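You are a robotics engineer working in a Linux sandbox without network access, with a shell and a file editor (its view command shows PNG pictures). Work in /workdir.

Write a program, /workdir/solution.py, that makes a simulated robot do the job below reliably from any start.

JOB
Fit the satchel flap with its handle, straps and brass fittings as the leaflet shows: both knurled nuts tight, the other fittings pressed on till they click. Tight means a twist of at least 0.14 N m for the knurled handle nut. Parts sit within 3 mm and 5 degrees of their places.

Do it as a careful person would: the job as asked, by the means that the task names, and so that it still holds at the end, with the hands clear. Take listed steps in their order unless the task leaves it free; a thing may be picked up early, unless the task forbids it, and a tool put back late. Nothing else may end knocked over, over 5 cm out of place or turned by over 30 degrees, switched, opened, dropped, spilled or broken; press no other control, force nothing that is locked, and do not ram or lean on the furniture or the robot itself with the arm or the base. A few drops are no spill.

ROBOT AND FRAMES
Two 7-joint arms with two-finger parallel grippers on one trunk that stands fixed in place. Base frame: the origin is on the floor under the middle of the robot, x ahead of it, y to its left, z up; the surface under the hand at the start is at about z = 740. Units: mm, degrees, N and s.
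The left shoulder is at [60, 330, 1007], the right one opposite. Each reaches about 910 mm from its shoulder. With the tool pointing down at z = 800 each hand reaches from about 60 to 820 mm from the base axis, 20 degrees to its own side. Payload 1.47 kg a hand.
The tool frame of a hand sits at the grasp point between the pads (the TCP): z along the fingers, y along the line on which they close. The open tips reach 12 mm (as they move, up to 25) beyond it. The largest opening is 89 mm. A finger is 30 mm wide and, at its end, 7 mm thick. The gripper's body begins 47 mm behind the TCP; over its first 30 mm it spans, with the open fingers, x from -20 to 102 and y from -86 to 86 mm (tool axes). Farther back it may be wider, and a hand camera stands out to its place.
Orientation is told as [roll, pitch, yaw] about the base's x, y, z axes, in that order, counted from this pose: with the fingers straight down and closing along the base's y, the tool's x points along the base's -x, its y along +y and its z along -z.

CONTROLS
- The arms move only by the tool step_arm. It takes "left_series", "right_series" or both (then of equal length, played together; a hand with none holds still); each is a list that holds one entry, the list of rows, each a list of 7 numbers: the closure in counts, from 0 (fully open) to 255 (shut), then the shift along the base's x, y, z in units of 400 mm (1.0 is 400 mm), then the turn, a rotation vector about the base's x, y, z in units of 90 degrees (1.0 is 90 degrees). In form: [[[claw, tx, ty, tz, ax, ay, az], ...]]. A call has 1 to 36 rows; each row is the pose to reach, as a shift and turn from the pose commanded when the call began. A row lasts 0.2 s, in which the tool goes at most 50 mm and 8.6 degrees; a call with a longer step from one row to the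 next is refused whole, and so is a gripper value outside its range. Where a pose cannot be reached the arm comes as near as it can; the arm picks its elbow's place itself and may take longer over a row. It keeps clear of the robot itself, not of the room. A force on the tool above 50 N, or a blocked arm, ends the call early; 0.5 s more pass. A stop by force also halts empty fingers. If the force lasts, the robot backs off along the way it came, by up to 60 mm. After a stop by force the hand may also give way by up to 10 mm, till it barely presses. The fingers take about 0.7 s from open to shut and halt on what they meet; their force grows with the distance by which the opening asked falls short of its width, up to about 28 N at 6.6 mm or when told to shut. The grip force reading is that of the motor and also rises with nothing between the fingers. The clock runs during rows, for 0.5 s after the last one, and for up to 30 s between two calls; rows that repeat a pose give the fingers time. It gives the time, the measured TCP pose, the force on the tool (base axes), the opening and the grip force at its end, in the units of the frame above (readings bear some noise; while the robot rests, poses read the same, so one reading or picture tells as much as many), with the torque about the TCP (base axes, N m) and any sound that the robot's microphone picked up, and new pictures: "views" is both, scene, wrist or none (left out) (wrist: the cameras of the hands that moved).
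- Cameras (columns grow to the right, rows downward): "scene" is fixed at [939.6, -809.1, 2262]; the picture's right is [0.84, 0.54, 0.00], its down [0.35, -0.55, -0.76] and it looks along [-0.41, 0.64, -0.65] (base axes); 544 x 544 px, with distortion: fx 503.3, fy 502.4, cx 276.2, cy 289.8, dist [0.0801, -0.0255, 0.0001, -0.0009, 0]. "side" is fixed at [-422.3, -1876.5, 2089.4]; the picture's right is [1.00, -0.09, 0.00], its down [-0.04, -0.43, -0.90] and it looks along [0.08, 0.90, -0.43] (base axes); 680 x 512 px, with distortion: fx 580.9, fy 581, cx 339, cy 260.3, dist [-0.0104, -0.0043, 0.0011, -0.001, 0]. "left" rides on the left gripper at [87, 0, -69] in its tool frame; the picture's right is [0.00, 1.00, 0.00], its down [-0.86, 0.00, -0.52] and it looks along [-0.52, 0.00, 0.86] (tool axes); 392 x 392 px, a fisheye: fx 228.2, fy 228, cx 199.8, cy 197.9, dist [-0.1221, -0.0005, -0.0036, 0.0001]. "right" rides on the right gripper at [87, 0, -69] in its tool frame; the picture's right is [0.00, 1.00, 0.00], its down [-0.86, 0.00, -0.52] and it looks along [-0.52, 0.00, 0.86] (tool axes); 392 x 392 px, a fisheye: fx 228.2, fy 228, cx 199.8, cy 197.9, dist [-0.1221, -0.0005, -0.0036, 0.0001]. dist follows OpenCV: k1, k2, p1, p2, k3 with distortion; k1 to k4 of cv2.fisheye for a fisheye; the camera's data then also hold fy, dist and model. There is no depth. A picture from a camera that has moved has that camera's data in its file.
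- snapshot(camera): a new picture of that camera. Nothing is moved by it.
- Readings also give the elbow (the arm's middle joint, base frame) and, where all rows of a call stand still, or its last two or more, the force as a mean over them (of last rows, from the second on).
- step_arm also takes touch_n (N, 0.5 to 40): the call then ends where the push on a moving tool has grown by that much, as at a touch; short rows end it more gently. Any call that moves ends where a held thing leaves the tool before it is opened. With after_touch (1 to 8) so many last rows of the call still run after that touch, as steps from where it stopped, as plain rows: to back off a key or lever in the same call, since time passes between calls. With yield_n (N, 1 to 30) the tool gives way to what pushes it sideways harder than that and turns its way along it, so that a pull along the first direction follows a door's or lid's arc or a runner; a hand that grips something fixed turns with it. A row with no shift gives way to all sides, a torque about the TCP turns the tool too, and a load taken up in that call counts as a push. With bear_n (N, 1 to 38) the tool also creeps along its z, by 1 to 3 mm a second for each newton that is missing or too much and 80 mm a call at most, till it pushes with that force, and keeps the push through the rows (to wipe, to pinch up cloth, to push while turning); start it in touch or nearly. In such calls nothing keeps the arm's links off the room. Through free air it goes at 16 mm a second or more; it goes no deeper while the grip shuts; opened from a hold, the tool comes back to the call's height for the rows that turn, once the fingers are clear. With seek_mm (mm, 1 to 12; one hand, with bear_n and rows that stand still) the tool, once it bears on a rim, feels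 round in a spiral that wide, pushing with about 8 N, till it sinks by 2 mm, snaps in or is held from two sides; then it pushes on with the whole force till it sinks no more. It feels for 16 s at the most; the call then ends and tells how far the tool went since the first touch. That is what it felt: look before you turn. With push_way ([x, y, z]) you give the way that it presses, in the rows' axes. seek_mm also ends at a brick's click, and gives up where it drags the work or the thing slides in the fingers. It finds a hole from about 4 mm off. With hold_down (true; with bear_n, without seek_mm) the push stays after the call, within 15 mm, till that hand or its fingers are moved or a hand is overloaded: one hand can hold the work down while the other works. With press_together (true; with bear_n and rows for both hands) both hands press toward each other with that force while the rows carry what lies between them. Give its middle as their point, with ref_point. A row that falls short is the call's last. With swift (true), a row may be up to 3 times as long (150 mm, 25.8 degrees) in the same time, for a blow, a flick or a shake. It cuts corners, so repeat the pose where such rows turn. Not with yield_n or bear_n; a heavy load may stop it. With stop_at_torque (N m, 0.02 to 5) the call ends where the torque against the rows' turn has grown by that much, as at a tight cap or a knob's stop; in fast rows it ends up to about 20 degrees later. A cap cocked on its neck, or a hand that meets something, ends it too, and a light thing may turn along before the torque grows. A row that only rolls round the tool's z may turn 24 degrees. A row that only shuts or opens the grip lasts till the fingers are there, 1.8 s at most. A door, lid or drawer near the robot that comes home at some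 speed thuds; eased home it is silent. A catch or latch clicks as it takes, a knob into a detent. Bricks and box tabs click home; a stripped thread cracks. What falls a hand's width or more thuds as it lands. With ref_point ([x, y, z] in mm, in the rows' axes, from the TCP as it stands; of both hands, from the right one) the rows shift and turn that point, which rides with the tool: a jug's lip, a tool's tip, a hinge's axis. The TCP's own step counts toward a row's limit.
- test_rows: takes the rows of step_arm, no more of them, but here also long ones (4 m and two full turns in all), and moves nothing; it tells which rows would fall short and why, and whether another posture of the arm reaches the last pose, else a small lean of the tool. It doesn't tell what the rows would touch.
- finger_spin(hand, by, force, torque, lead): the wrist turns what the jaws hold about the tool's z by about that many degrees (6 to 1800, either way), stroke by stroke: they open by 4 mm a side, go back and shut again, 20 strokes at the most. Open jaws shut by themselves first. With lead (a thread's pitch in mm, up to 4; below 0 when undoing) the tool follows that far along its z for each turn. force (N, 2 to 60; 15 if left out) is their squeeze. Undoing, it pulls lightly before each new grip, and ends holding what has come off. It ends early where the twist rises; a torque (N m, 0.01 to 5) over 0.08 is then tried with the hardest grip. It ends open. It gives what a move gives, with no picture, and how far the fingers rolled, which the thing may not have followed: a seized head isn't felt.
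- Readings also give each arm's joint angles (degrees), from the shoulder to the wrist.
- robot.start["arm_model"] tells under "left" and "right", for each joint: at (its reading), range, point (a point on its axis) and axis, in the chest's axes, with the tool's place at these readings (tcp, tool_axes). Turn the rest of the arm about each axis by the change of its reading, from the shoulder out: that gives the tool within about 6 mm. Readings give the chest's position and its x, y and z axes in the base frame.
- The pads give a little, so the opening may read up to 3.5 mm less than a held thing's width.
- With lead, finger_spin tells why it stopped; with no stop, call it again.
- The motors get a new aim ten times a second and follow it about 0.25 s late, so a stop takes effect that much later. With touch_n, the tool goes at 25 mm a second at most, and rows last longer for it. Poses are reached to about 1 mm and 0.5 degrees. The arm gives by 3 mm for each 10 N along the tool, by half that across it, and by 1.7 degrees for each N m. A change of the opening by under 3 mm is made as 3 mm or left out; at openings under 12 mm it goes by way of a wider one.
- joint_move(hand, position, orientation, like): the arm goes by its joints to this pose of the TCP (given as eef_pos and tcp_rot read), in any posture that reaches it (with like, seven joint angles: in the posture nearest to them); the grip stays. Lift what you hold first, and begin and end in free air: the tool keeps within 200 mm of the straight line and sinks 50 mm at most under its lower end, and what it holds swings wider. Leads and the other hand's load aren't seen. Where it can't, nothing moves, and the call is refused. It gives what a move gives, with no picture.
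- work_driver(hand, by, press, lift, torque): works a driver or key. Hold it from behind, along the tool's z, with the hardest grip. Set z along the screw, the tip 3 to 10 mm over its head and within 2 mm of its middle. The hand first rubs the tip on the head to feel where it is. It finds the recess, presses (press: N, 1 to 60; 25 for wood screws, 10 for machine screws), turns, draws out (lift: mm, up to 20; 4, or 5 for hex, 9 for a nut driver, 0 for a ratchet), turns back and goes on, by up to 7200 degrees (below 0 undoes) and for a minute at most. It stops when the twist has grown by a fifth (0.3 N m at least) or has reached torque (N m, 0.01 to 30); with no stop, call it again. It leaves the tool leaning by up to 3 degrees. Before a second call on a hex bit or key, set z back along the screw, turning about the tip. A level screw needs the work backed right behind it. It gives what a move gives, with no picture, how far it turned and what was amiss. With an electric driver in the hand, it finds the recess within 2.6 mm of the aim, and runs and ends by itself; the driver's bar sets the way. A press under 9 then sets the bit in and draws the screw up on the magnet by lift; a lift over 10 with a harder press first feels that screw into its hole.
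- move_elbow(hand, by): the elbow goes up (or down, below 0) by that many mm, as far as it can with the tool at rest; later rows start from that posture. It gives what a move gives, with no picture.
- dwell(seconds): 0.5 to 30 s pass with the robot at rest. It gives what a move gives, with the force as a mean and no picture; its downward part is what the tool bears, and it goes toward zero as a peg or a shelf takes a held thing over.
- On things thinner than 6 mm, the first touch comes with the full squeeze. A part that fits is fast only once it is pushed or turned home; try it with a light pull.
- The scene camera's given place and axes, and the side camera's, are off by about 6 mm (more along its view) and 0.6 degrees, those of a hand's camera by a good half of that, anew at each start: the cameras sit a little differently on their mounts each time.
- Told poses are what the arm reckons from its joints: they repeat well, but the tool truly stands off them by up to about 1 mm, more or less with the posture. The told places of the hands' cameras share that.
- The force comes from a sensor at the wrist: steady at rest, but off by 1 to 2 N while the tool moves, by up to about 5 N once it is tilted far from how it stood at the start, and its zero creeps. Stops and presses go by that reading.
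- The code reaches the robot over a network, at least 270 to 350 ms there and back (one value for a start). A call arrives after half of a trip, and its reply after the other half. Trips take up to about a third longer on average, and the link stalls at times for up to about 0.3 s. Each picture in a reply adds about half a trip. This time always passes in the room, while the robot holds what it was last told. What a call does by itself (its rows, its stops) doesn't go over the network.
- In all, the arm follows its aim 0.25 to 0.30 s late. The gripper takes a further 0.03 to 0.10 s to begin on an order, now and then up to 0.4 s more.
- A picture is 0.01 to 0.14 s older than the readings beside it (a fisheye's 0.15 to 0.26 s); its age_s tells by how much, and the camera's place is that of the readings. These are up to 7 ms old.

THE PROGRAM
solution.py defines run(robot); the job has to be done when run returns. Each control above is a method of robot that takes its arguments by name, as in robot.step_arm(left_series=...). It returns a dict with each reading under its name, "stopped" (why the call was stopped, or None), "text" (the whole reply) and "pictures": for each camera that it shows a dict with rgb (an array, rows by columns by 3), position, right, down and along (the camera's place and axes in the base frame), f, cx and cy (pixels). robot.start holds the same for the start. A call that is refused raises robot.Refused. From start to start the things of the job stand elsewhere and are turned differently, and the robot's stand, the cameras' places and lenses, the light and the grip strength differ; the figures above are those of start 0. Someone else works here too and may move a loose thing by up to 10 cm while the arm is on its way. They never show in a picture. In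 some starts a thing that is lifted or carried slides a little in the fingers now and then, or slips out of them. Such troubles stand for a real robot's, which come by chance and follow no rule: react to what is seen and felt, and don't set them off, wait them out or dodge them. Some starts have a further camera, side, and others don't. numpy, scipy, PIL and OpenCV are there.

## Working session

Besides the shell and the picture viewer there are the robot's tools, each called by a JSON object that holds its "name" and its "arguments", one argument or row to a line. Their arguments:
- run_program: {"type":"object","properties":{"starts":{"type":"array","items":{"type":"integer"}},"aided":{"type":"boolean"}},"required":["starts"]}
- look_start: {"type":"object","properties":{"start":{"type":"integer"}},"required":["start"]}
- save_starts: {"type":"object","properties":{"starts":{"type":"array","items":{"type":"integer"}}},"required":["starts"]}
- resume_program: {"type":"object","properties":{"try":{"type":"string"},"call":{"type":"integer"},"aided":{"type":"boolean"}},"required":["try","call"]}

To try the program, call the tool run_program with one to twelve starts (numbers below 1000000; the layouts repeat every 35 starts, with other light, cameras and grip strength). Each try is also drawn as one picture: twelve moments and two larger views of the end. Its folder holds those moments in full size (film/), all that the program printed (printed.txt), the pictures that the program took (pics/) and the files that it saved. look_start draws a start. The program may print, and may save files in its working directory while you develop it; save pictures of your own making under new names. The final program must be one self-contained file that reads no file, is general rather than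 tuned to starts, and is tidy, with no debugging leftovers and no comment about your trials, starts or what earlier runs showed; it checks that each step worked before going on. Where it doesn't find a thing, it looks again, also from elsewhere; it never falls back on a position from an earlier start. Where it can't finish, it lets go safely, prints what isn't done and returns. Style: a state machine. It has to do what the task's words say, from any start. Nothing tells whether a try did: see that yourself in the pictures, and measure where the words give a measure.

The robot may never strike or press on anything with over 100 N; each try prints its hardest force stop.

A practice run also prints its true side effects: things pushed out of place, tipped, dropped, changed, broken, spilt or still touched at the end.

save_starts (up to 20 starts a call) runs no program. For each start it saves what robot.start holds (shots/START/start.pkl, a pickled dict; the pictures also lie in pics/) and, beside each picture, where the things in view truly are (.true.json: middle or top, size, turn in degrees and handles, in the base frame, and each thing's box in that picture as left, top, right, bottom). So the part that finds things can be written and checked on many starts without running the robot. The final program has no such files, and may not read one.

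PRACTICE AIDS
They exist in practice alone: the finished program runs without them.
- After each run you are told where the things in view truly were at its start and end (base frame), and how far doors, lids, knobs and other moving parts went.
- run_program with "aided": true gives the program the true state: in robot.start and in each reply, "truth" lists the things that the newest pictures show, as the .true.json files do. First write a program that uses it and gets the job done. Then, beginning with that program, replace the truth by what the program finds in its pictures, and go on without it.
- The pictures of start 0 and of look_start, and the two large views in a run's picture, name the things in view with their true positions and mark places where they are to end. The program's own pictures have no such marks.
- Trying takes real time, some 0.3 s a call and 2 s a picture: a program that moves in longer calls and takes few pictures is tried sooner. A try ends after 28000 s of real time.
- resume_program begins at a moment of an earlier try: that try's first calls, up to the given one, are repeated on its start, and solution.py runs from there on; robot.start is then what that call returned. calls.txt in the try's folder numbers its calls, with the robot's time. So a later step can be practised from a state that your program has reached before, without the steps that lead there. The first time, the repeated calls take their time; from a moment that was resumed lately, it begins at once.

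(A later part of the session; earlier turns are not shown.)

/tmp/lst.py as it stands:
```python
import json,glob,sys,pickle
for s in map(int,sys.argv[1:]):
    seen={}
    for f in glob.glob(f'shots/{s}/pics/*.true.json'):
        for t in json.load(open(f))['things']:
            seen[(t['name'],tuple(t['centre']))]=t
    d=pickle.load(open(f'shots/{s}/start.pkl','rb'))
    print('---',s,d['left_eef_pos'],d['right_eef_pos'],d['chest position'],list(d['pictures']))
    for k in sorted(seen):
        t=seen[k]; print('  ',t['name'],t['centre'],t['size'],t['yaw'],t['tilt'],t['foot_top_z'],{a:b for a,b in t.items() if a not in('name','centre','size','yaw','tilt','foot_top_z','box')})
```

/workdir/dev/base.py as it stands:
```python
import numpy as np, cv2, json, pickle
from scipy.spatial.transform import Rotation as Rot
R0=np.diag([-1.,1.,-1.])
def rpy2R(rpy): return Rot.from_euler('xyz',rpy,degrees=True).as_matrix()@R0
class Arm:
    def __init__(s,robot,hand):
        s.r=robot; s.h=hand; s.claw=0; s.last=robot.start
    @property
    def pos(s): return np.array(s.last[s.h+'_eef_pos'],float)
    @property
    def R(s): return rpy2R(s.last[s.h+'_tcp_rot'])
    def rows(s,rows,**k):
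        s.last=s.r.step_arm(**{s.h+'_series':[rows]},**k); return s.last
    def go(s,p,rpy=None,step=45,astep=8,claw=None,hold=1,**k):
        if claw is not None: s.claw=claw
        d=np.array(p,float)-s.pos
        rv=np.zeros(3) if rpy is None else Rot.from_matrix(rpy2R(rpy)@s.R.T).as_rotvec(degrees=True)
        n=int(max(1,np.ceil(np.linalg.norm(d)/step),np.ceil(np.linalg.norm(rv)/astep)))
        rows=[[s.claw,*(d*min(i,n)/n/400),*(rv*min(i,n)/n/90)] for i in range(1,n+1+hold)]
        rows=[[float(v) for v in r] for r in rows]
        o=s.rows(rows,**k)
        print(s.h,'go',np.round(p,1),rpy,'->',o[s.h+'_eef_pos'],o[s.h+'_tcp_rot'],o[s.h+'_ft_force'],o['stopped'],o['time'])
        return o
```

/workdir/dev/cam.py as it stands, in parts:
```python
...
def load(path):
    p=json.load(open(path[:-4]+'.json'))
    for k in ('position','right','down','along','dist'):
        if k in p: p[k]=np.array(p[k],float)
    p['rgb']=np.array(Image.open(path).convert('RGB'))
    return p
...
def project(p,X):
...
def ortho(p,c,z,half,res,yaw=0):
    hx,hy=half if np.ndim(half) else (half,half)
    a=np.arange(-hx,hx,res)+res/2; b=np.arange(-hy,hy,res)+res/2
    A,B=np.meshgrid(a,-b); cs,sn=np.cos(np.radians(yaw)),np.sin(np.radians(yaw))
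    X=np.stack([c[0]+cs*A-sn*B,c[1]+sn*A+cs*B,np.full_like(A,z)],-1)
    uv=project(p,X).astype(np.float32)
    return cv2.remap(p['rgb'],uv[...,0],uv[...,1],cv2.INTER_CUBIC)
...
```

```bash
cd /workdir/dev; python3 -c "
from cam import *
import glob
fs=sorted(glob.glob('../runs/003_start0/pics/0*_left.png'))[1:]
print(len(fs))
P=[load(f) for f in fs[:12]]
O=np.array([859.9,559.1,739.5]);ex=np.array([830.9,139.1,741.5])-O;ex/=np.linalg.norm(ex)
ey=np.array([983.5,338,1000.7])-O; ey-=ex*(ex@ey); ey/=np.linalg.norm(ey)
res=.2
a,b=np.meshgrid(np.arange(0,425,res),np.arange(300,-5,-res))
X=O+a[...,None]*ex+b[...,None]*ey
best=np.full(a.shape,1e9);out=np.zeros(a.shape+(3,),np.uint8)
for p in P:
    uv=project(p,X).astype(np.float32)
    im=cv2.remap(p['rgb'],uv[...,0],uv[...,1],cv2.INTER_CUBIC)
    d=np.linalg.norm(X-p['position'],axis=-1)
    d[(uv[...,1]>232)|(np.hypot(uv[...,0]-200,uv[...,1]-198)>185)]=1e8
    m=d<best; out[m]=im[m]; best[m]=d[m]
out=np.clip(out*1.5,0,255).astype(np.uint8)
Image.fromarray(out).save('/tmp/a.png')
"
```

```text
27
```

View /tmp/a.png

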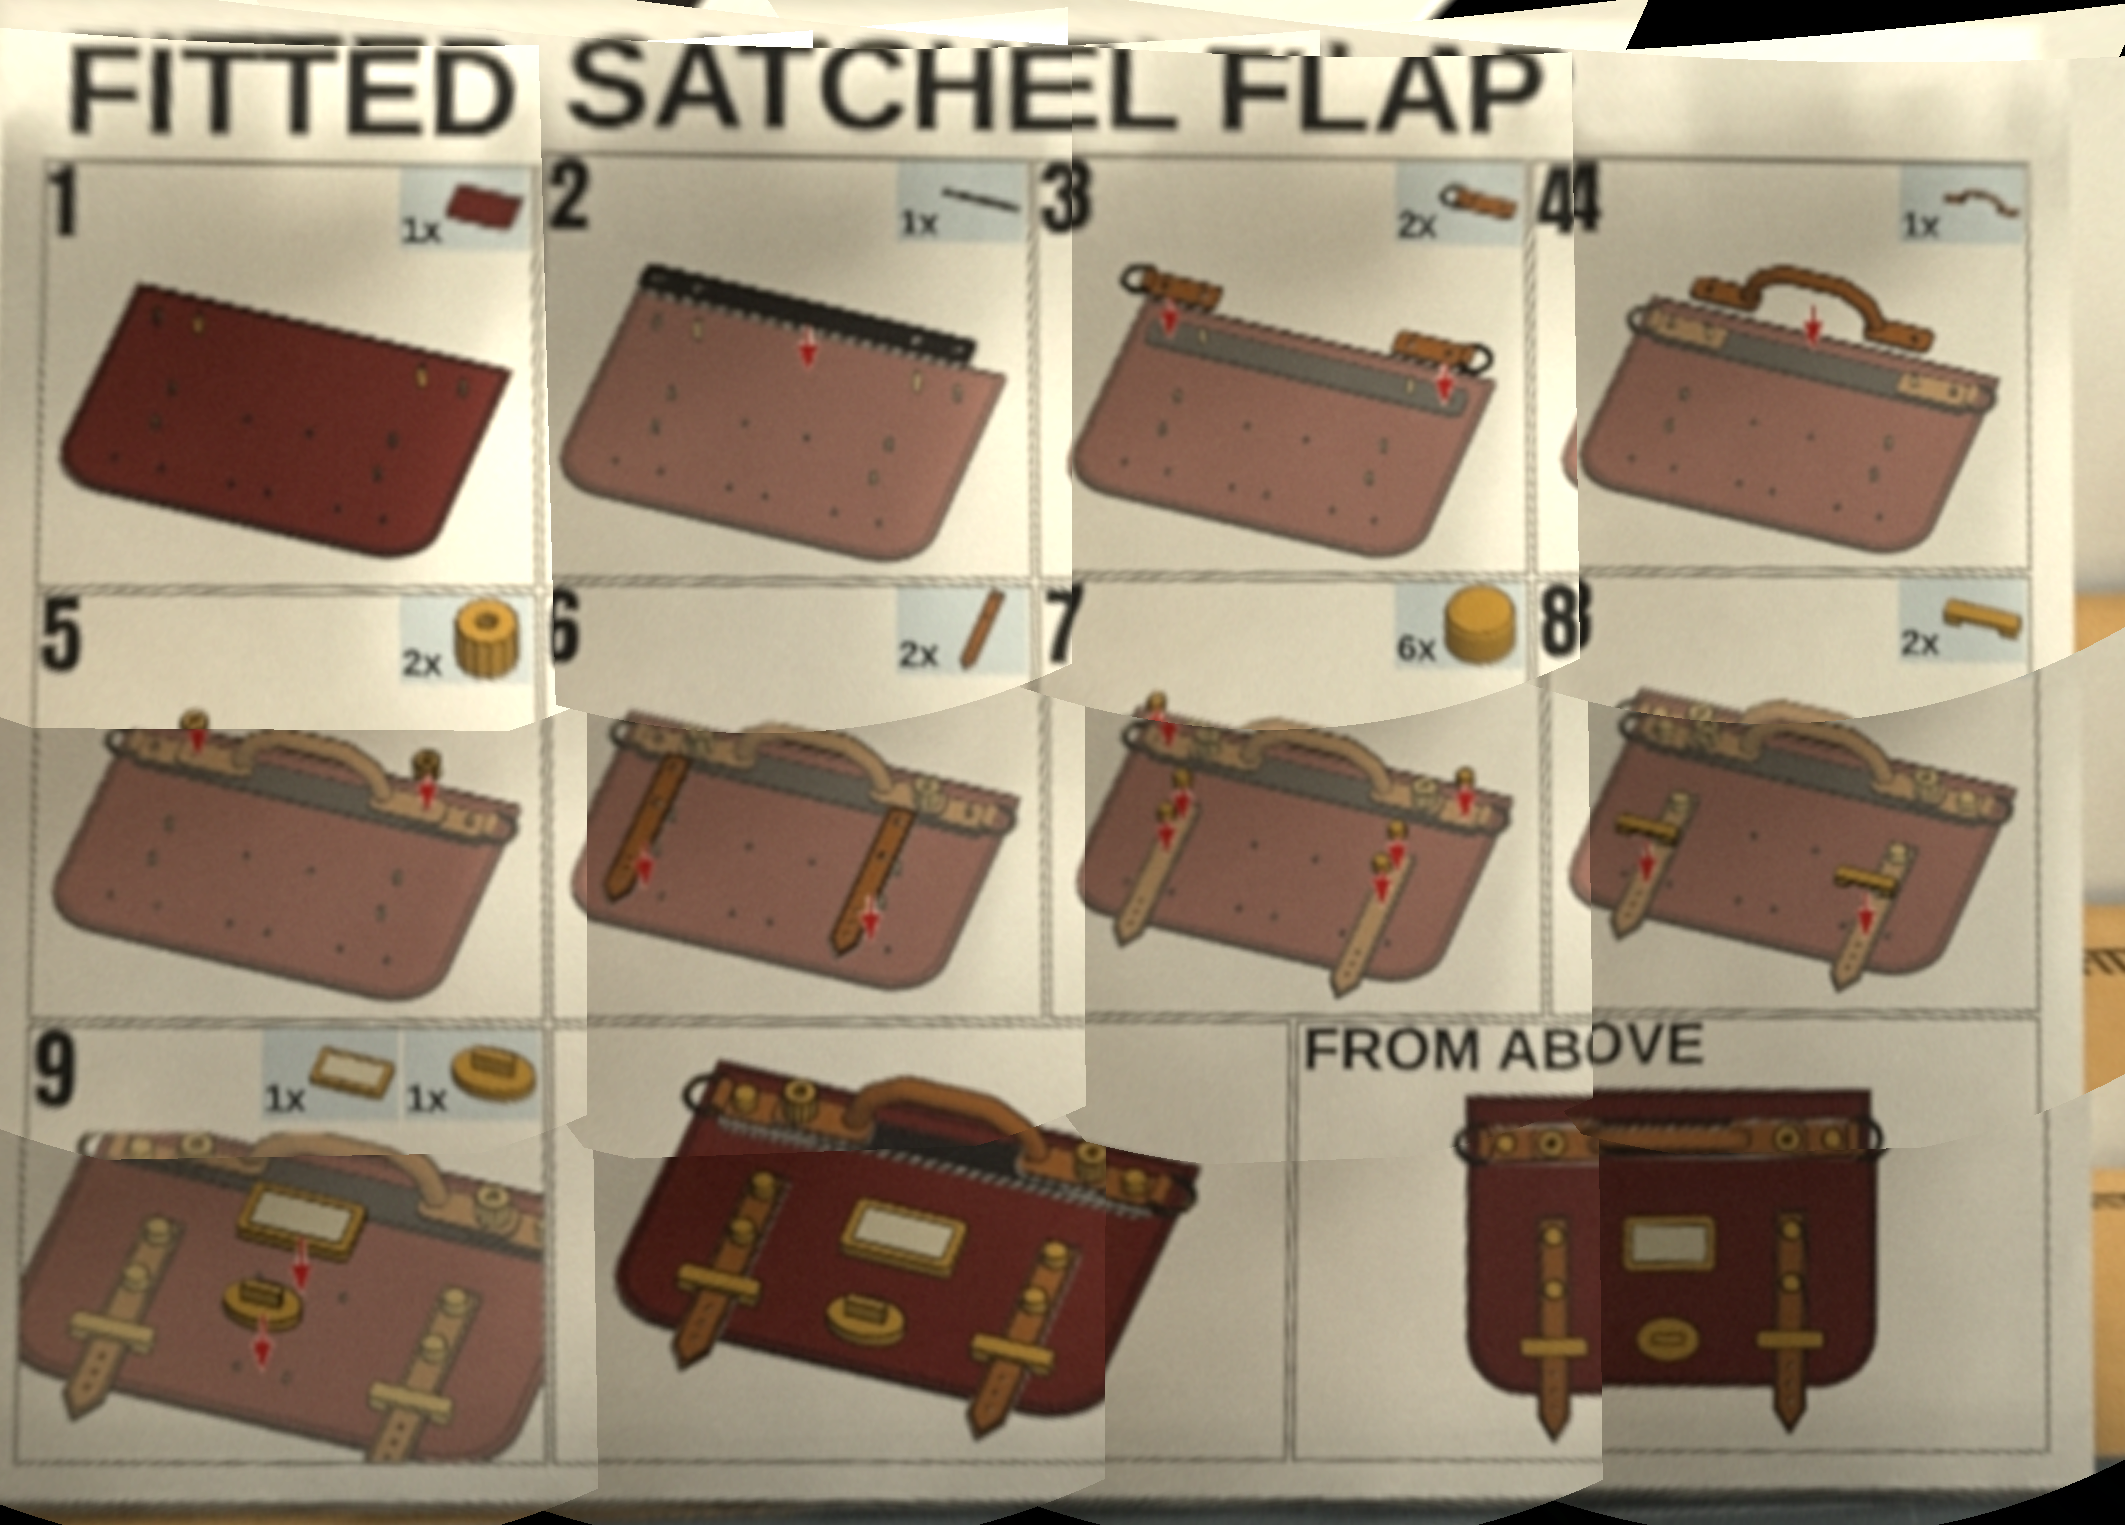

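```bash
cd /workdir/dev; python3 -c "
from cam import *
import glob
fs=sorted(glob.glob('../runs/003_start0/pics/0*_left.png'))[13:]
W=Image.new('RGB',(650*3,650*2))
for k,i in enumerate([5,7,9,10,12,14]):
    print(fs[i])
    a=np.clip(np.array(Image.open(fs[i]).convert('RGB'))*1.5,0,255).astype(np.uint8)
    W.paste(Image.fromarray(a).resize((650,650),Image.LANCZOS),(650*(k%3),650*(k//3)))
W.save('/tmp/a.png')
"
```

```text
../runs/003_start0/pics/026_left.png
../runs/003_start0/pics/029_left.png
../runs/003_start0/pics/031_left.png
../runs/003_start0/pics/033_left.png
../runs/003_start0/pics/035_left.png
../runs/003_start0/pics/038_left.png
```

View /tmp/a.png

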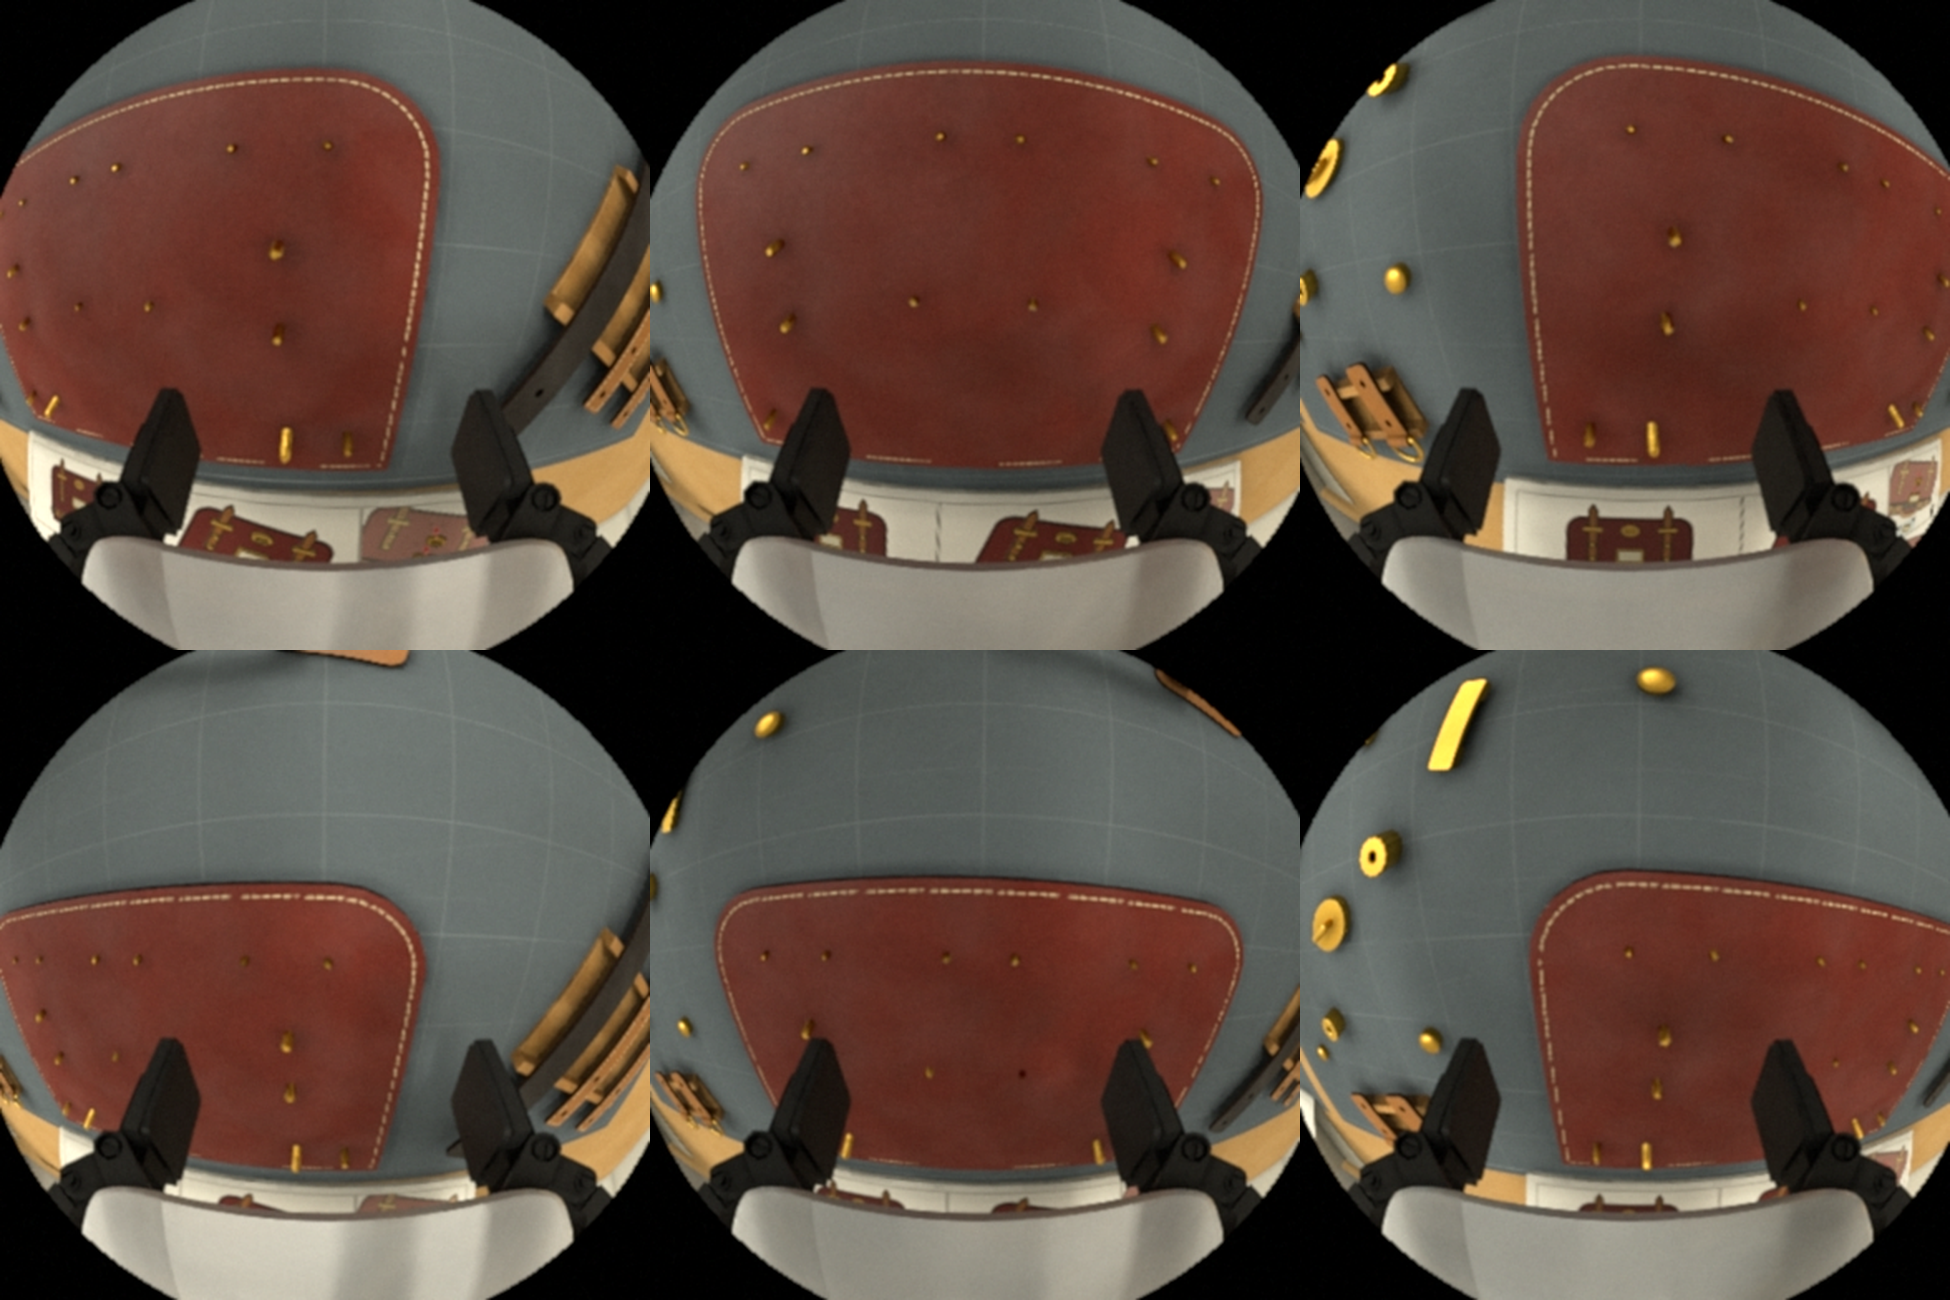

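```bash
cd /workdir/dev; python3 -c "
from cam import *
rows=[]
ims=[]
for s in range(20):
    p=load(f'../shots/{s}/pics/000_scene.png')
    im=ortho(p,(600,200),745,(600,450),2.4,yaw=-90)
    im=np.clip(im*(110/im.mean()),0,255).astype(np.uint8).copy()
    cv2.putText(im,str(s),(5,25),0,0.8,(255,255,0),2)
    ims.append(im)
W=np.vstack([np.hstack(ims[i:i+4]) for i in range(0,20,4)])
Image.fromarray(W).save('/tmp/a.png');print(W.shape)
"
```

```text
(1875, 2000, 3)
```

View /tmp/a.png

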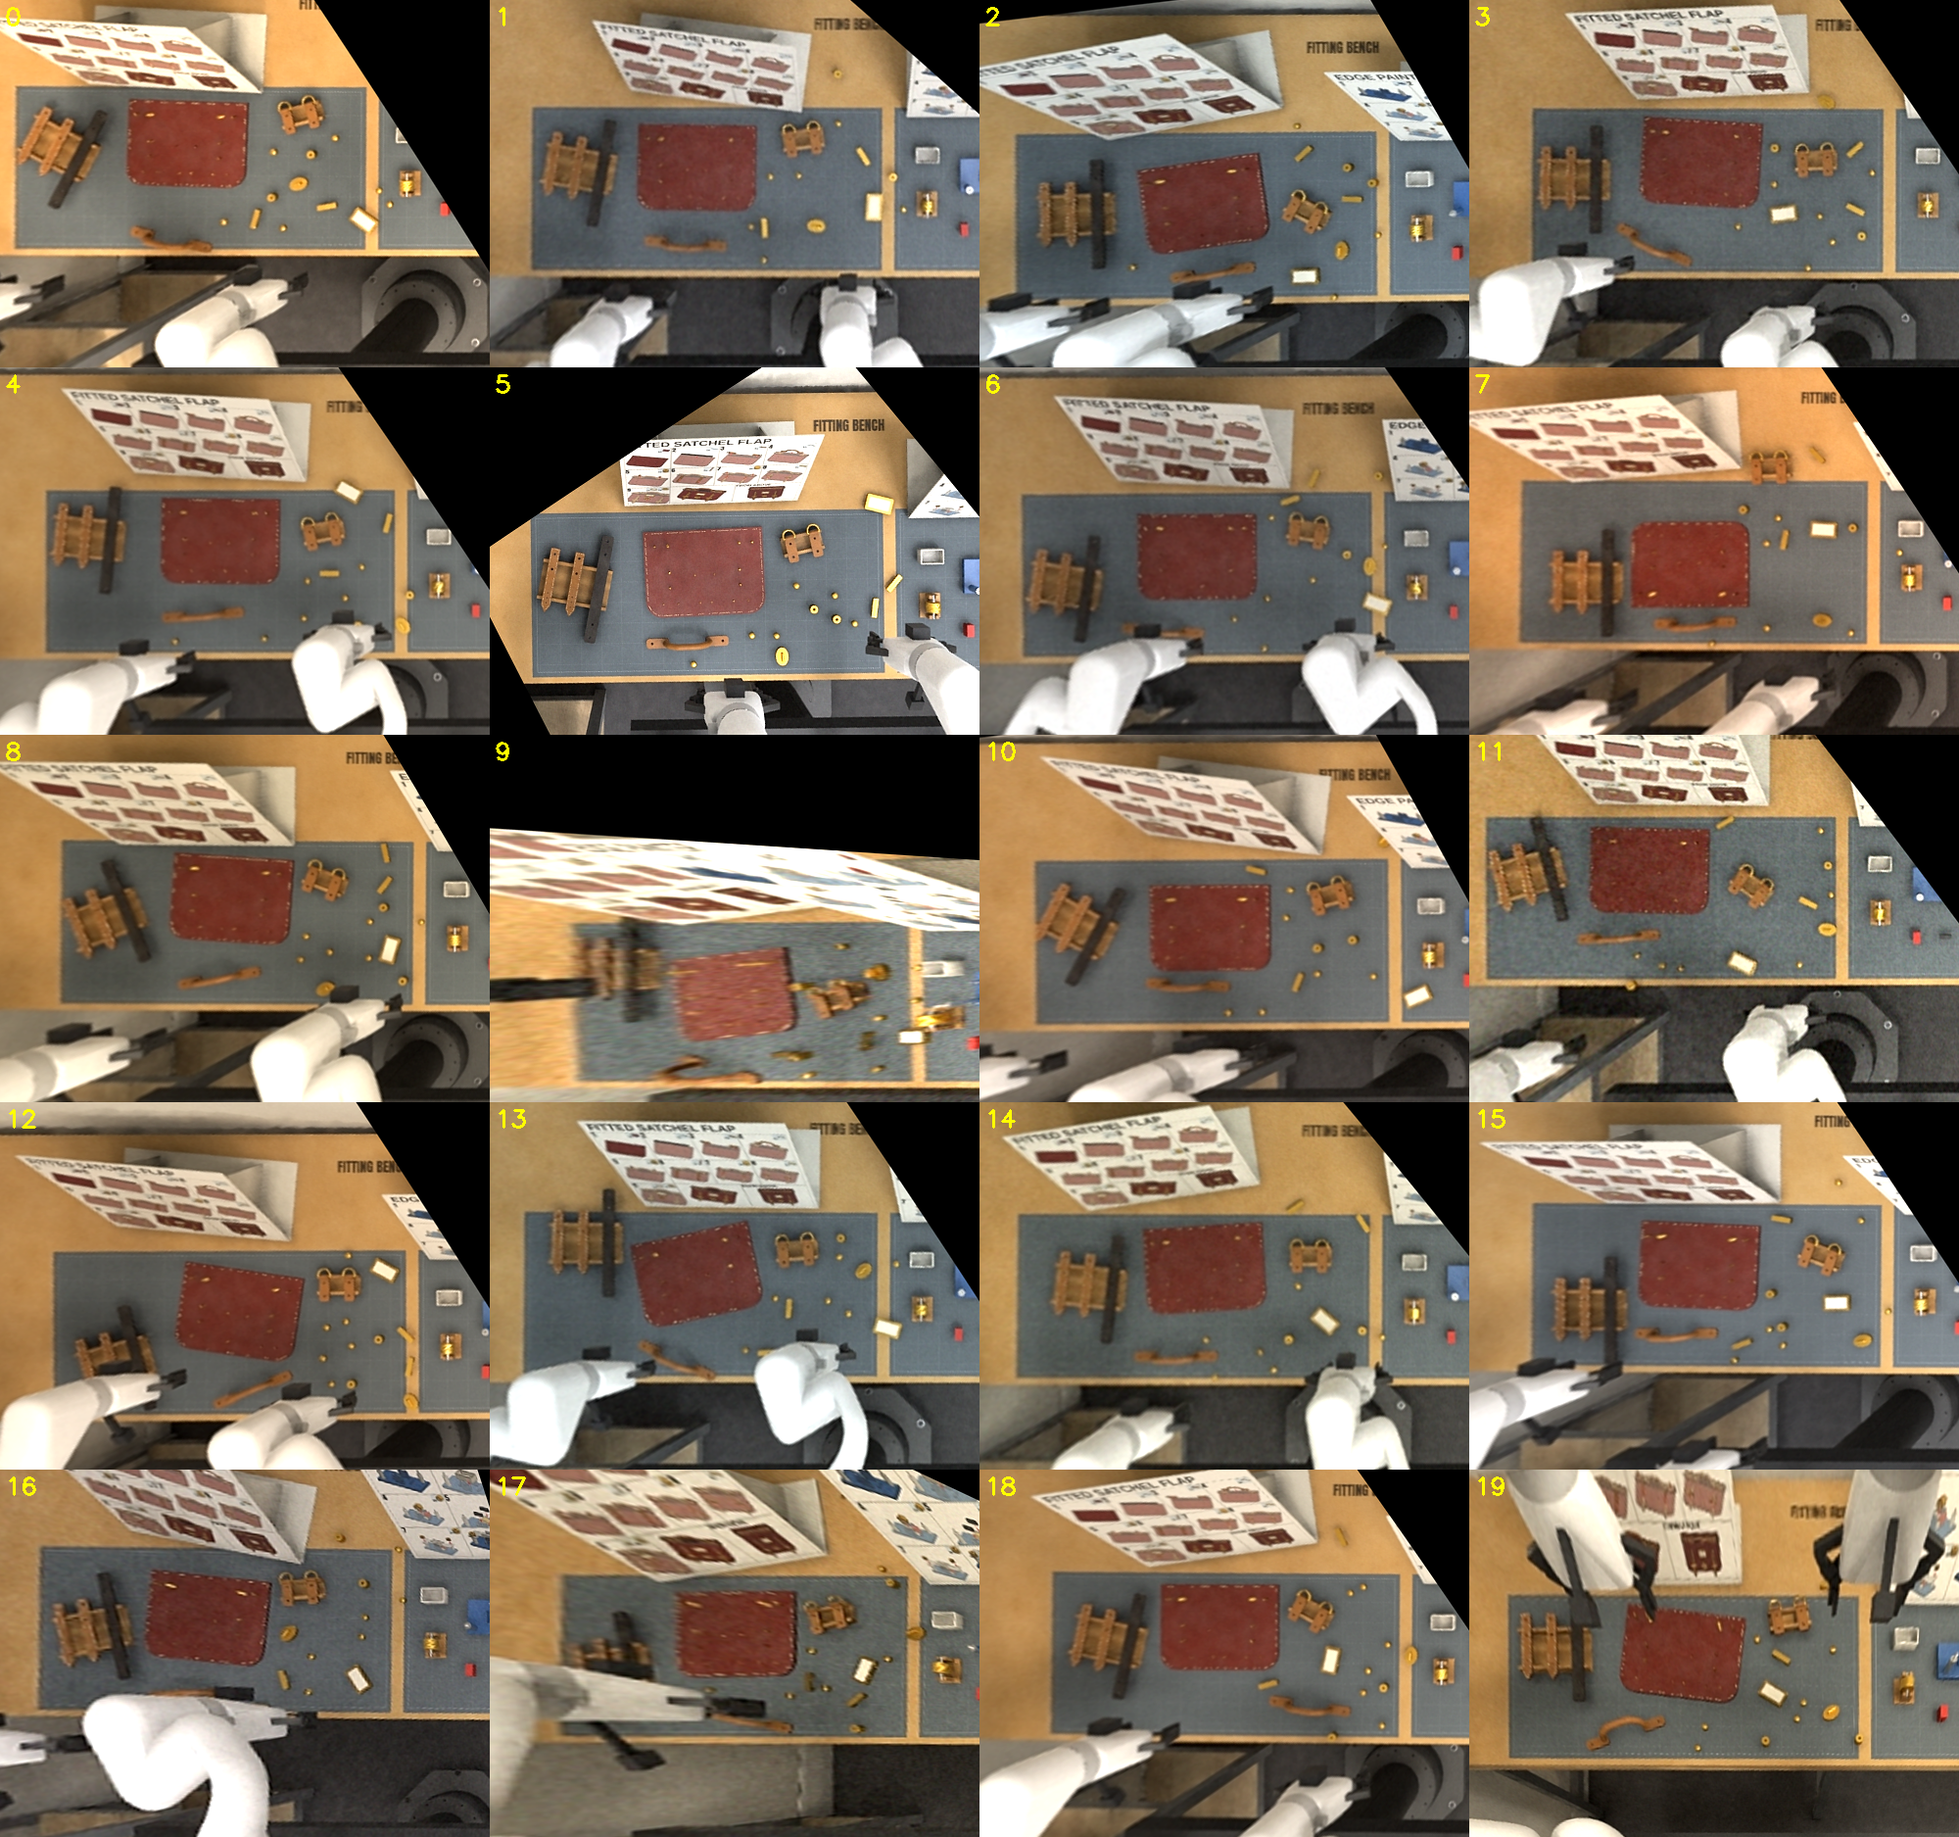

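```bash
cd /workdir; cat > /tmp/rng.py <<'E'
import json,glob,sys,pickle,collections
import numpy as np
D=collections.defaultdict(list)
for s in range(20):
    seen={}
    for f in glob.glob(f'shots/{s}/pics/*.true.json'):
        for t in json.load(open(f))['things']:
            seen[(t['name'],tuple(t['centre']))]=t
    for k,t in seen.items(): D[t['name']].append((s,*t['centre'],t['yaw'],t['tilt']))
for n,v in D.items():
    v=np.array(v); print(n,len(v),'min',v.min(0)[1:],'max',v.max(0)[1:])
    if n in('handle bar','rolled handle','ring tab','satchel flap'): print('   ',[tuple(int(x) for x in r[[0,1,2,4]]) for r in v])
    dl=np.hypot(v[:,1]-60,v[:,2]-330); dr=np.hypot(v[:,1]-60,v[:,2]+330)
    print('   far:',[(tuple(int(x) for x in r[:3]),int(a),int(b)) for r,a,b in zip(v,dl,dr) if min(a,b)>720])
E
python3 /tmp/rng.py
```

```text
satchel flap 20 min [414. 197. 753. -99.   0.] max [713. 347. 753.  90.   0.]
    [(0, 705, 327, -92), (1, 648, 294, -91), (2, 572, 201, -82), (3, 662, 236, -93), (4, 620, 268, -91), (5, 546, 278, -88), (6, 589, 268, -90), (7, 590, 276, 90), (8, 653, 233, -94), (9, 414, 229, -84), (10, 579, 222, -90), (11, 713, 347, -91), (12, 545, 197, -99), (13, 641, 277, -78), (14, 663, 241, -86), (15, 643, 236, -92), (16, 671, 287, -96), (17, 649, 210, -89), (18, 662, 231, -90), (19, 598, 273, -97)]
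   far: []
handle bar 20 min [438. 435. 756. -29.   0.] max [719. 584. 756.  22.   0.]
    [(0, 668, 582, -27), (1, 636, 522, -10), (2, 553, 439, 1), (3, 622, 484, 0), (4, 622, 531, -6), (5, 511, 534, -11), (6, 512, 532, -9), (7, 547, 470, 0), (8, 624, 477, 22), (9, 480, 449, 0), (10, 560, 489, -29), (11, 718, 584, 15), (12, 438, 435, 15), (13, 719, 486, 0), (14, 613, 460, -6), (15, 536, 440, 0), (16, 648, 500, 12), (17, 570, 446, 14), (18, 615, 444, -12), (19, 606, 520, 1)]
   far: []
pointed strap 40 min [ 408.  493.  756. -119.    0.] max [724. 701. 756. -68.   0.]
   far: [((0, 724, 688), 754, 1215), ((11, 687, 701), 728, 1206)]
ring tab 40 min [ 399. -105.  758.  -35.    0.] max [831. 118. 758.  21.   0.]
    [(0, 772, 74, 15), (0, 787, 16, 15), (1, 716, 63, 8), (1, 724, 3, 8), (2, 570, -24, -29), (2, 540, -77, -29), (3, 669, -17, 3), (3, 672, -77, 3), (4, 639, 43, 11), (4, 650, -15, 11), (5, 611, 69, 12), (5, 624, 10, 12), (6, 656, 23, -9), (6, 647, -36, -9), (7, 828, 106, 2), (7, 831, 46, 2), (8, 712, 28, -21), (8, 691, -29, -21), (9, 399, -28, 21), (9, 421, -84, 21), (10, 651, -47, 15), (10, 666, -105, 15), (11, 694, 118, -35), (11, 659, 69, -35), (12, 614, -20, 0), (12, 614, -80, 0), (13, 701, 64, 5), (13, 706, 4, 5), (14, 696, 13, 0), (14, 696, -47, 0), (15, 685, -41, -20), (15, 664, -97, -20), (16, 742, 82, 5), (16, 747, 22, 5), (17, 685, -3, 14), (17, 700, -61, 14), (18, 720, 27, -29), (18, 691, -25, -29), (19, 677, 41, 10), (19, 687, -18, 10)]
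   far: [((0, 772, 74), 756, 818), ((0, 787, 16), 791, 805), ((1, 724, 3), 740, 742), ((7, 828, 106), 800, 883), ((7, 831, 46), 821, 857), ((13, 706, 4), 723, 727), ((16, 742, 82), 725, 796), ((16, 747, 22), 752, 771), ((18, 720, 27), 726, 750)]
rolled handle 20 min [ 228.    8.  765. -114.    0.] max [550. 423. 765. 112.   0.]
    [(0, 469, 365, 77), (1, 462, 321, 86), (2, 407, 181, -83), (3, 462, 349, 63), (4, 439, 311, 94), (5, 377, 321, 92), (6, 408, 354, 85), (7, 447, 262, -88), (8, 460, 260, -80), (9, 228, 272, 74), (10, 441, 277, -93), (11, 550, 423, -87), (12, 355, 164, 112), (13, 433, 325, -114), (14, 449, 310, -90), (15, 477, 291, -90), (16, 486, 328, -85), (17, 436, 171, 78), (18, 470, 8, -98), (19, 406, 412, -71)]
   far: []
knurled handle nut 40 min [ 263. -207.  748. -178.    0.] max [877. 388. 748. 165.   0.]
   far: [((1, 877, -52), 901, 863), ((6, 782, -179), 883, 737), ((16, 869, -37), 888, 860), ((16, 758, -98), 818, 735), ((17, 772, -182), 876, 727)]
strap keeper 40 min [ 267. -220.  744. -177.    0.] max [884. 160. 744. 177.   0.]
   far: [((6, 778, -21), 799, 781), ((6, 725, 38), 726, 760), ((7, 857, -36), 877, 849), ((8, 767, -144), 851, 731), ((11, 831, 160), 789, 913), ((14, 774, -144), 857, 737), ((14, 811, 20), 812, 828), ((15, 759, 32), 759, 787), ((18, 884, -67), 914, 864), ((19, 762, -86), 816, 743)]
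rivet cap 83 min [ 215. -242.  745. -167.    0.] max [763. 380. 745. 178.   0.]
   far: [((18, 763, -122), 835, 733)]
oval turn lock 9 min [ 455. -235.  749.  -96.    0.] max [791.  87. 749. 176.   0.]
   far: [((10, 791, -206), 906, 741)]
name card frame 5 min [ 409. -282.  744.   -3.    0.] max [560. -84. 744. 156.   0.]
   far: []
paint roller 1 min [ 610. -270.  764.  -90.    9.] max [ 610. -270.  764.  -90.    9.]
   far: []
roller cradle 1 min [ 610. -270.  754.  -90.    0.] max [ 610. -270.  754.  -90.    0.]
   far: []
paint wiper 1 min [ 550. -360.  751.  -90.    0.] max [ 550. -360.  751.  -90.    0.]
   far: []
```

```bash
cd /workdir/dev; python3 /dev/stdin <<'E'
import os; os.chdir('/workdir'); os.system('python3 /tmp/lst.py 5')
E
cat > e3.py <<'E'
def camto(A,c,rpy,**k):
    R=rpy2R(rpy); return A.go(np.array(c)-R@np.array([87,0,-69.]),rpy,views='wrist',hold=2,**k)
def run(robot):
    L=Arm(robot,'left'); Rr=Arm(robot,'right')
    Rr.go([400,-350,1000],[0,0,0])
    L.go([500,300,900],[0,0,0])
    # accuracy test
    for d in ([0,0,0],[0,0,0],[.5,0,0],[.5,0,0],[.5,0,0],[-.5,0,0],[-.5,0,0],[0,.3,0],[0,.3,0],[0,-.3,0],[0,0,-1],[0,0,-1],[0,0,-5],[0,0,-5],[0,0,-20],[0,0,20],[0,0,-20],[0,0,20],[2,0,0],[-2,0,0],[0,0,0]):
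        p=L.pos; o=L.rows([[0,*(np.array(d)/400),0,0,0]]*2); print(d,(L.pos-p).round(1),o['left_tcp_rot'],o['left_joint angles'])
    o=robot.dwell(seconds=1); print(o['left_eef_pos'])
    for i in range(2):
        s=robot.snapshot(camera='left'); print(s.keys(), s['pictures']['left']['position'], s['pictures']['left']['along'])
    for c in (60,120,180,220,240,255,0):
        o=L.rows([[c,0,0,0,0,0,0]],views='wrist'); print(c,o['left_gripper_width'],o['left_gripper_force'],o['time'],o['left_eef_pos'])
    # close ups
    for c in ([420,520,865],[500,520,865],[580,520,865],[450,620,865],[530,620,865],[340,400,890],[340,240,890],[590,40,865],[360,60,850],[420,-30,850]):
        camto(L,c,[0,0,0])
    for y in (360,278,195):
        camto(L,[590,y,850],[0,0,0])
        camto(L,[470,y,850],[0,0,0])
    for yaw in (-45,-90,-135,-180,-225,-270):
        o=L.go([546,278,820],[0,0,yaw],views='wrist',hold=2); print(o['left_joint angles'],o["left joints allow a turn about the tool's z of"] if "left joints allow a turn about the tool's z of" in o else '')
E
cat base.py e3.py > ../solution.py
```

```text
--- 5 [378.5, 266.3, 1082.6] [454.8, -85.0, 1016.3] [-0.0, -0.2, 1007.1] ['scene', 'right', 'left', 'side']
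   handle bar [511.0, 534.0, 756.0] [262.0, 28.0, 4.0] -11.0 0 [754.0, 758.0] {}
   knurled handle nut [431.0, -40.0, 748.0] [19.0, 19.0, 16.0] 134.0 0 [740.0, 756.0] {}
   knurled handle nut [456.0, 14.0, 748.0] [19.0, 19.0, 16.0] -108.0 0 [740.0, 756.0] {}
   pointed strap [524.0, 592.0, 756.0] [22.0, 156.0, 4.0] -101.0 0 [754.0, 758.0] {}
   pointed strap [535.0, 651.0, 756.0] [22.0, 156.0, 4.0] -101.0 0 [754.0, 758.0] {}
   ring tab [611.0, 69.0, 758.0] [82.0, 32.0, 9.0] 12.0 0 [754.0, 763.0] {}
   ring tab [624.0, 10.0, 758.0] [82.0, 32.0, 9.0] 12.0 0 [754.0, 763.0] {}
   rivet cap [324.0, 307.0, 745.0] [14.0, 14.0, 10.0] -30.0 0 [740.0, 750.0] {}
   rivet cap [390.0, 104.0, 745.0] [14.0, 14.0, 10.0] 8.0 0 [740.0, 750.0] {}
   rivet cap [391.0, 164.0, 745.0] [14.0, 14.0, 10.0] 38.0 0 [740.0, 750.0] {}
   rivet cap [486.0, -39.0, 745.0] [14.0, 14.0, 10.0] 60.0 0 [740.0, 750.0] {}
   rivet cap [511.0, 54.0, 745.0] [14.0, 14.0, 10.0] 131.0 0 [740.0, 750.0] {}
   rolled handle [377.0, 321.0, 765.0] [200.0, 24.0, 54.0] 92.0 0 [738.0, 791.0] {}
   satchel flap [546.0, 278.0, 753.0] [290.0, 210.0, 25.0] -88.0 0 [740.0, 765.0] {}
   strap keeper [456.0, -135.0, 744.0] [46.0, 12.0, 9.0] -7.0 0 [740.0, 749.0] {}
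   strap keeper [515.0, -183.0, 744.0] [46.0, 12.0, 9.0] 139.0 0 [740.0, 749.0] {}
```

{"name": "run_program", "arguments": {
  "starts": [5]
}}

```text
start 5: the program ran to its end; ended at 97 s after 55 calls; force stops 0; side effects: none; picture: runs/004_start5/film.png
truly, at the start (base frame, mm): satchel flap middle [546.0, 278.0, 753.0], turned -88.0 degrees; handle bar middle [511.0, 534.0, 756.0], turned -11.0 degrees; pointed strap middle [524.0, 592.0, 756.0], turned -101.0 degrees; pointed strap middle [535.0, 651.0, 756.0], turned -101.0 degrees; ring tab middle [611.0, 69.0, 758.0], turned 12.0 degrees; ring tab middle [624.0, 10.0, 758.0], turned 12.0 degrees; rolled handle middle [377.0, 321.0, 765.0], turned 92.0 degrees; knurled handle nut middle [456.0, 14.0, 748.0], turned -108.0 degrees; strap keeper middle [456.0, -135.0, 744.0], turned -7.0 degrees; knurled handle nut middle [431.0, -40.0, 748.0], turned 134.0 degrees; strap keeper middle [515.0, -183.0, 744.0], turned 139.0 degrees; rivet cap middle [324.0, 307.0, 745.0], turned -30.0 degrees; rivet cap middle [390.0, 104.0, 745.0], turned 8.0 degrees; rivet cap middle [391.0, 164.0, 745.0], turned 38.0 degrees; rivet cap middle [511.0, 54.0, 745.0], turned 131.0 degrees; rivet cap middle [486.0, -39.0, 745.0], turned 60.0 degrees
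truly, at the end (base frame, mm): satchel flap middle [546.0, 278.0, 753.0], turned -88.0 degrees; handle bar middle [511.0, 534.0, 756.0], turned -11.0 degrees; pointed strap middle [524.0, 592.0, 756.0], turned -101.0 degrees; pointed strap middle [535.0, 651.0, 756.0], turned -101.0 degrees; ring tab middle [611.0, 69.0, 758.0], turned 12.0 degrees; ring tab middle [624.0, 10.0, 758.0], turned 12.0 degrees; rolled handle middle [377.0, 321.0, 765.0], turned 92.0 degrees; knurled handle nut middle [456.0, 14.0, 748.0], turned -108.0 degrees; strap keeper middle [456.0, -135.0, 744.0], turned -7.0 degrees; knurled handle nut middle [431.0, -40.0, 748.0], turned 134.0 degrees; strap keeper middle [515.0, -183.0, 744.0], turned 139.0 degrees; rivet cap middle [324.0, 307.0, 745.0], turned -30.0 degrees; rivet cap middle [390.0, 104.0, 745.0], turned 8.0 degrees; rivet cap middle [391.0, 164.0, 745.0], turned 38.0 degrees; rivet cap middle [511.0, 54.0, 745.0], turned 131.0 degrees; rivet cap middle [486.0, -39.0, 745.0], turned 60.0 degrees
None 50.0
left go [667. 520. 796.] [0, 0, 0] -> [666.8, 520.4, 796.2] [0.0, 0.0, 0.0] [0.0, -0.5, 0.4] None 51.9
left go [537. 620. 796.] [0, 0, 0] -> [537.3, 619.7, 796.1] [-0.1, 0.0, 0.0] [-0.4, -0.2, 0.2] None 54.1
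left go [617. 620. 796.] [0, 0, 0] -> [617.4, 620.1, 795.7] [0.2, 0.2, 0.0] [-0.3, -0.4, 0.3] None 56.0
left go [427. 400. 821.] [0, 0, 0] -> [426.0, 400.3, 821.3] [0.0, -0.4, 0.0] [0.0, -0.5, 0.1] None 58.8
left go [427. 240. 821.] [0, 0, 0] -> [427.4, 239.8, 821.2] [0.0, 0.2, 0.2] [0.0, -0.2, 0.3] None 61.1
left go [677.  40. 796.] [0, 0, 0] -> [677.6, 39.9, 795.5] [0.2, 0.1, -0.3] [0.0, -0.4, 0.0] None 64.1
left go [447.  60. 781.] [0, 0, 0] -> [446.7, 60.7, 780.8] [0.0, -0.2, 0.2] [-0.2, -0.7, 0.5] None 66.9
left go [507. -30. 781.] [0, 0, 0] -> [506.8, -30.7, 781.5] [0.0, -0.1, 0.2] [0.1, -0.3, 0.2] None 68.9
left go [677. 360. 781.] [0, 0, 0] -> [677.1, 360.9, 780.5] [-0.3, 0.1, -0.2] [-0.1, -0.6, 0.0] None 72.3
left go [557. 360. 781.] [0, 0, 0] -> [556.8, 358.8, 781.4] [0.0, 0.0, -0.2] [-0.1, -0.5, 0.3] None 74.4
left go [677. 278. 781.] [0, 0, 0] -> [677.3, 278.3, 780.7] [0.0, 0.1, -0.1] [-0.2, -0.5, 0.1] None 76.7
left go [557. 278. 781.] [0, 0, 0] -> [556.6, 277.7, 780.8] [0.1, 0.0, -0.1] [-0.1, -0.4, -0.2] None 78.9
left go [677. 195. 781.] [0, 0, 0] -> [677.5, 195.0, 781.1] [0.2, 0.1, 0.3] [-0.2, -0.4, -0.1] None 81.1
left go [557. 195. 781.] [0, 0, 0] -> [556.6, 195.2, 781.7] [-0.4, -0.1, -0.1] [-0.2, -0.5, 0.2] None 83.2
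left go [546 278 820] [0, 0, -45] -> [546.4, 277.9, 820.0] [0.2, 0.1, -45.0] [-0.3, -0.1, 0.0] None 85.8
[116.0, -63.5, -94.9, 117.7, -68.3, 74.2, -175.5] [0.0, -360.0]
left go [546 278 820] [0, 0, -90] -> [546.0, 277.8, 820.2] [0.1, -0.2, -49.5] [-0.2, -0.3, 0.0] None 87.2
[117.9, -95.8, -78.1, 116.8, -89.9, 103.0, -175.4] [0.0, -350.0]
left go [546 278 820] [0, 0, -135] -> [545.9, 277.5, 819.9] [0.2, 0.1, -49.5] [-0.3, -0.1, 0.0] None 88.4
[118.1, -95.6, -78.2, 116.7, -89.9, 103.2, -175.3] [0.0, -350.0]
left go [546 278 820] [0, 0, -180] -> [545.9, 277.5, 819.9] [0.2, 0.1, -49.5] [-0.2, -0.1, -0.1] None 89.7
[118.1, -95.6, -78.2, 116.7, -89.9, 103.2, -175.3] [0.0, -350.0]
left go [546 278 820] [0, 0, -225] -> [545.9, 277.5, 819.9] [0.2, 0.1, -49.5] [-0.2, -0.2, -0.1] None 91.0
[118.1, -95.6, -78.2, 116.7, -89.9, 103.2, -175.3] [0.0, -350.0]
left go [546 278 820] [0, 0, -270] -> [546.5, 277.9, 819.7] [0.0, -0.1, 90.1] [0.0, -0.6, 0.1] None 96.1
[118.0, -95.1, -78.5, 116.5, -89.5, 102.6, -35.8] [130.0, -210.0]
```

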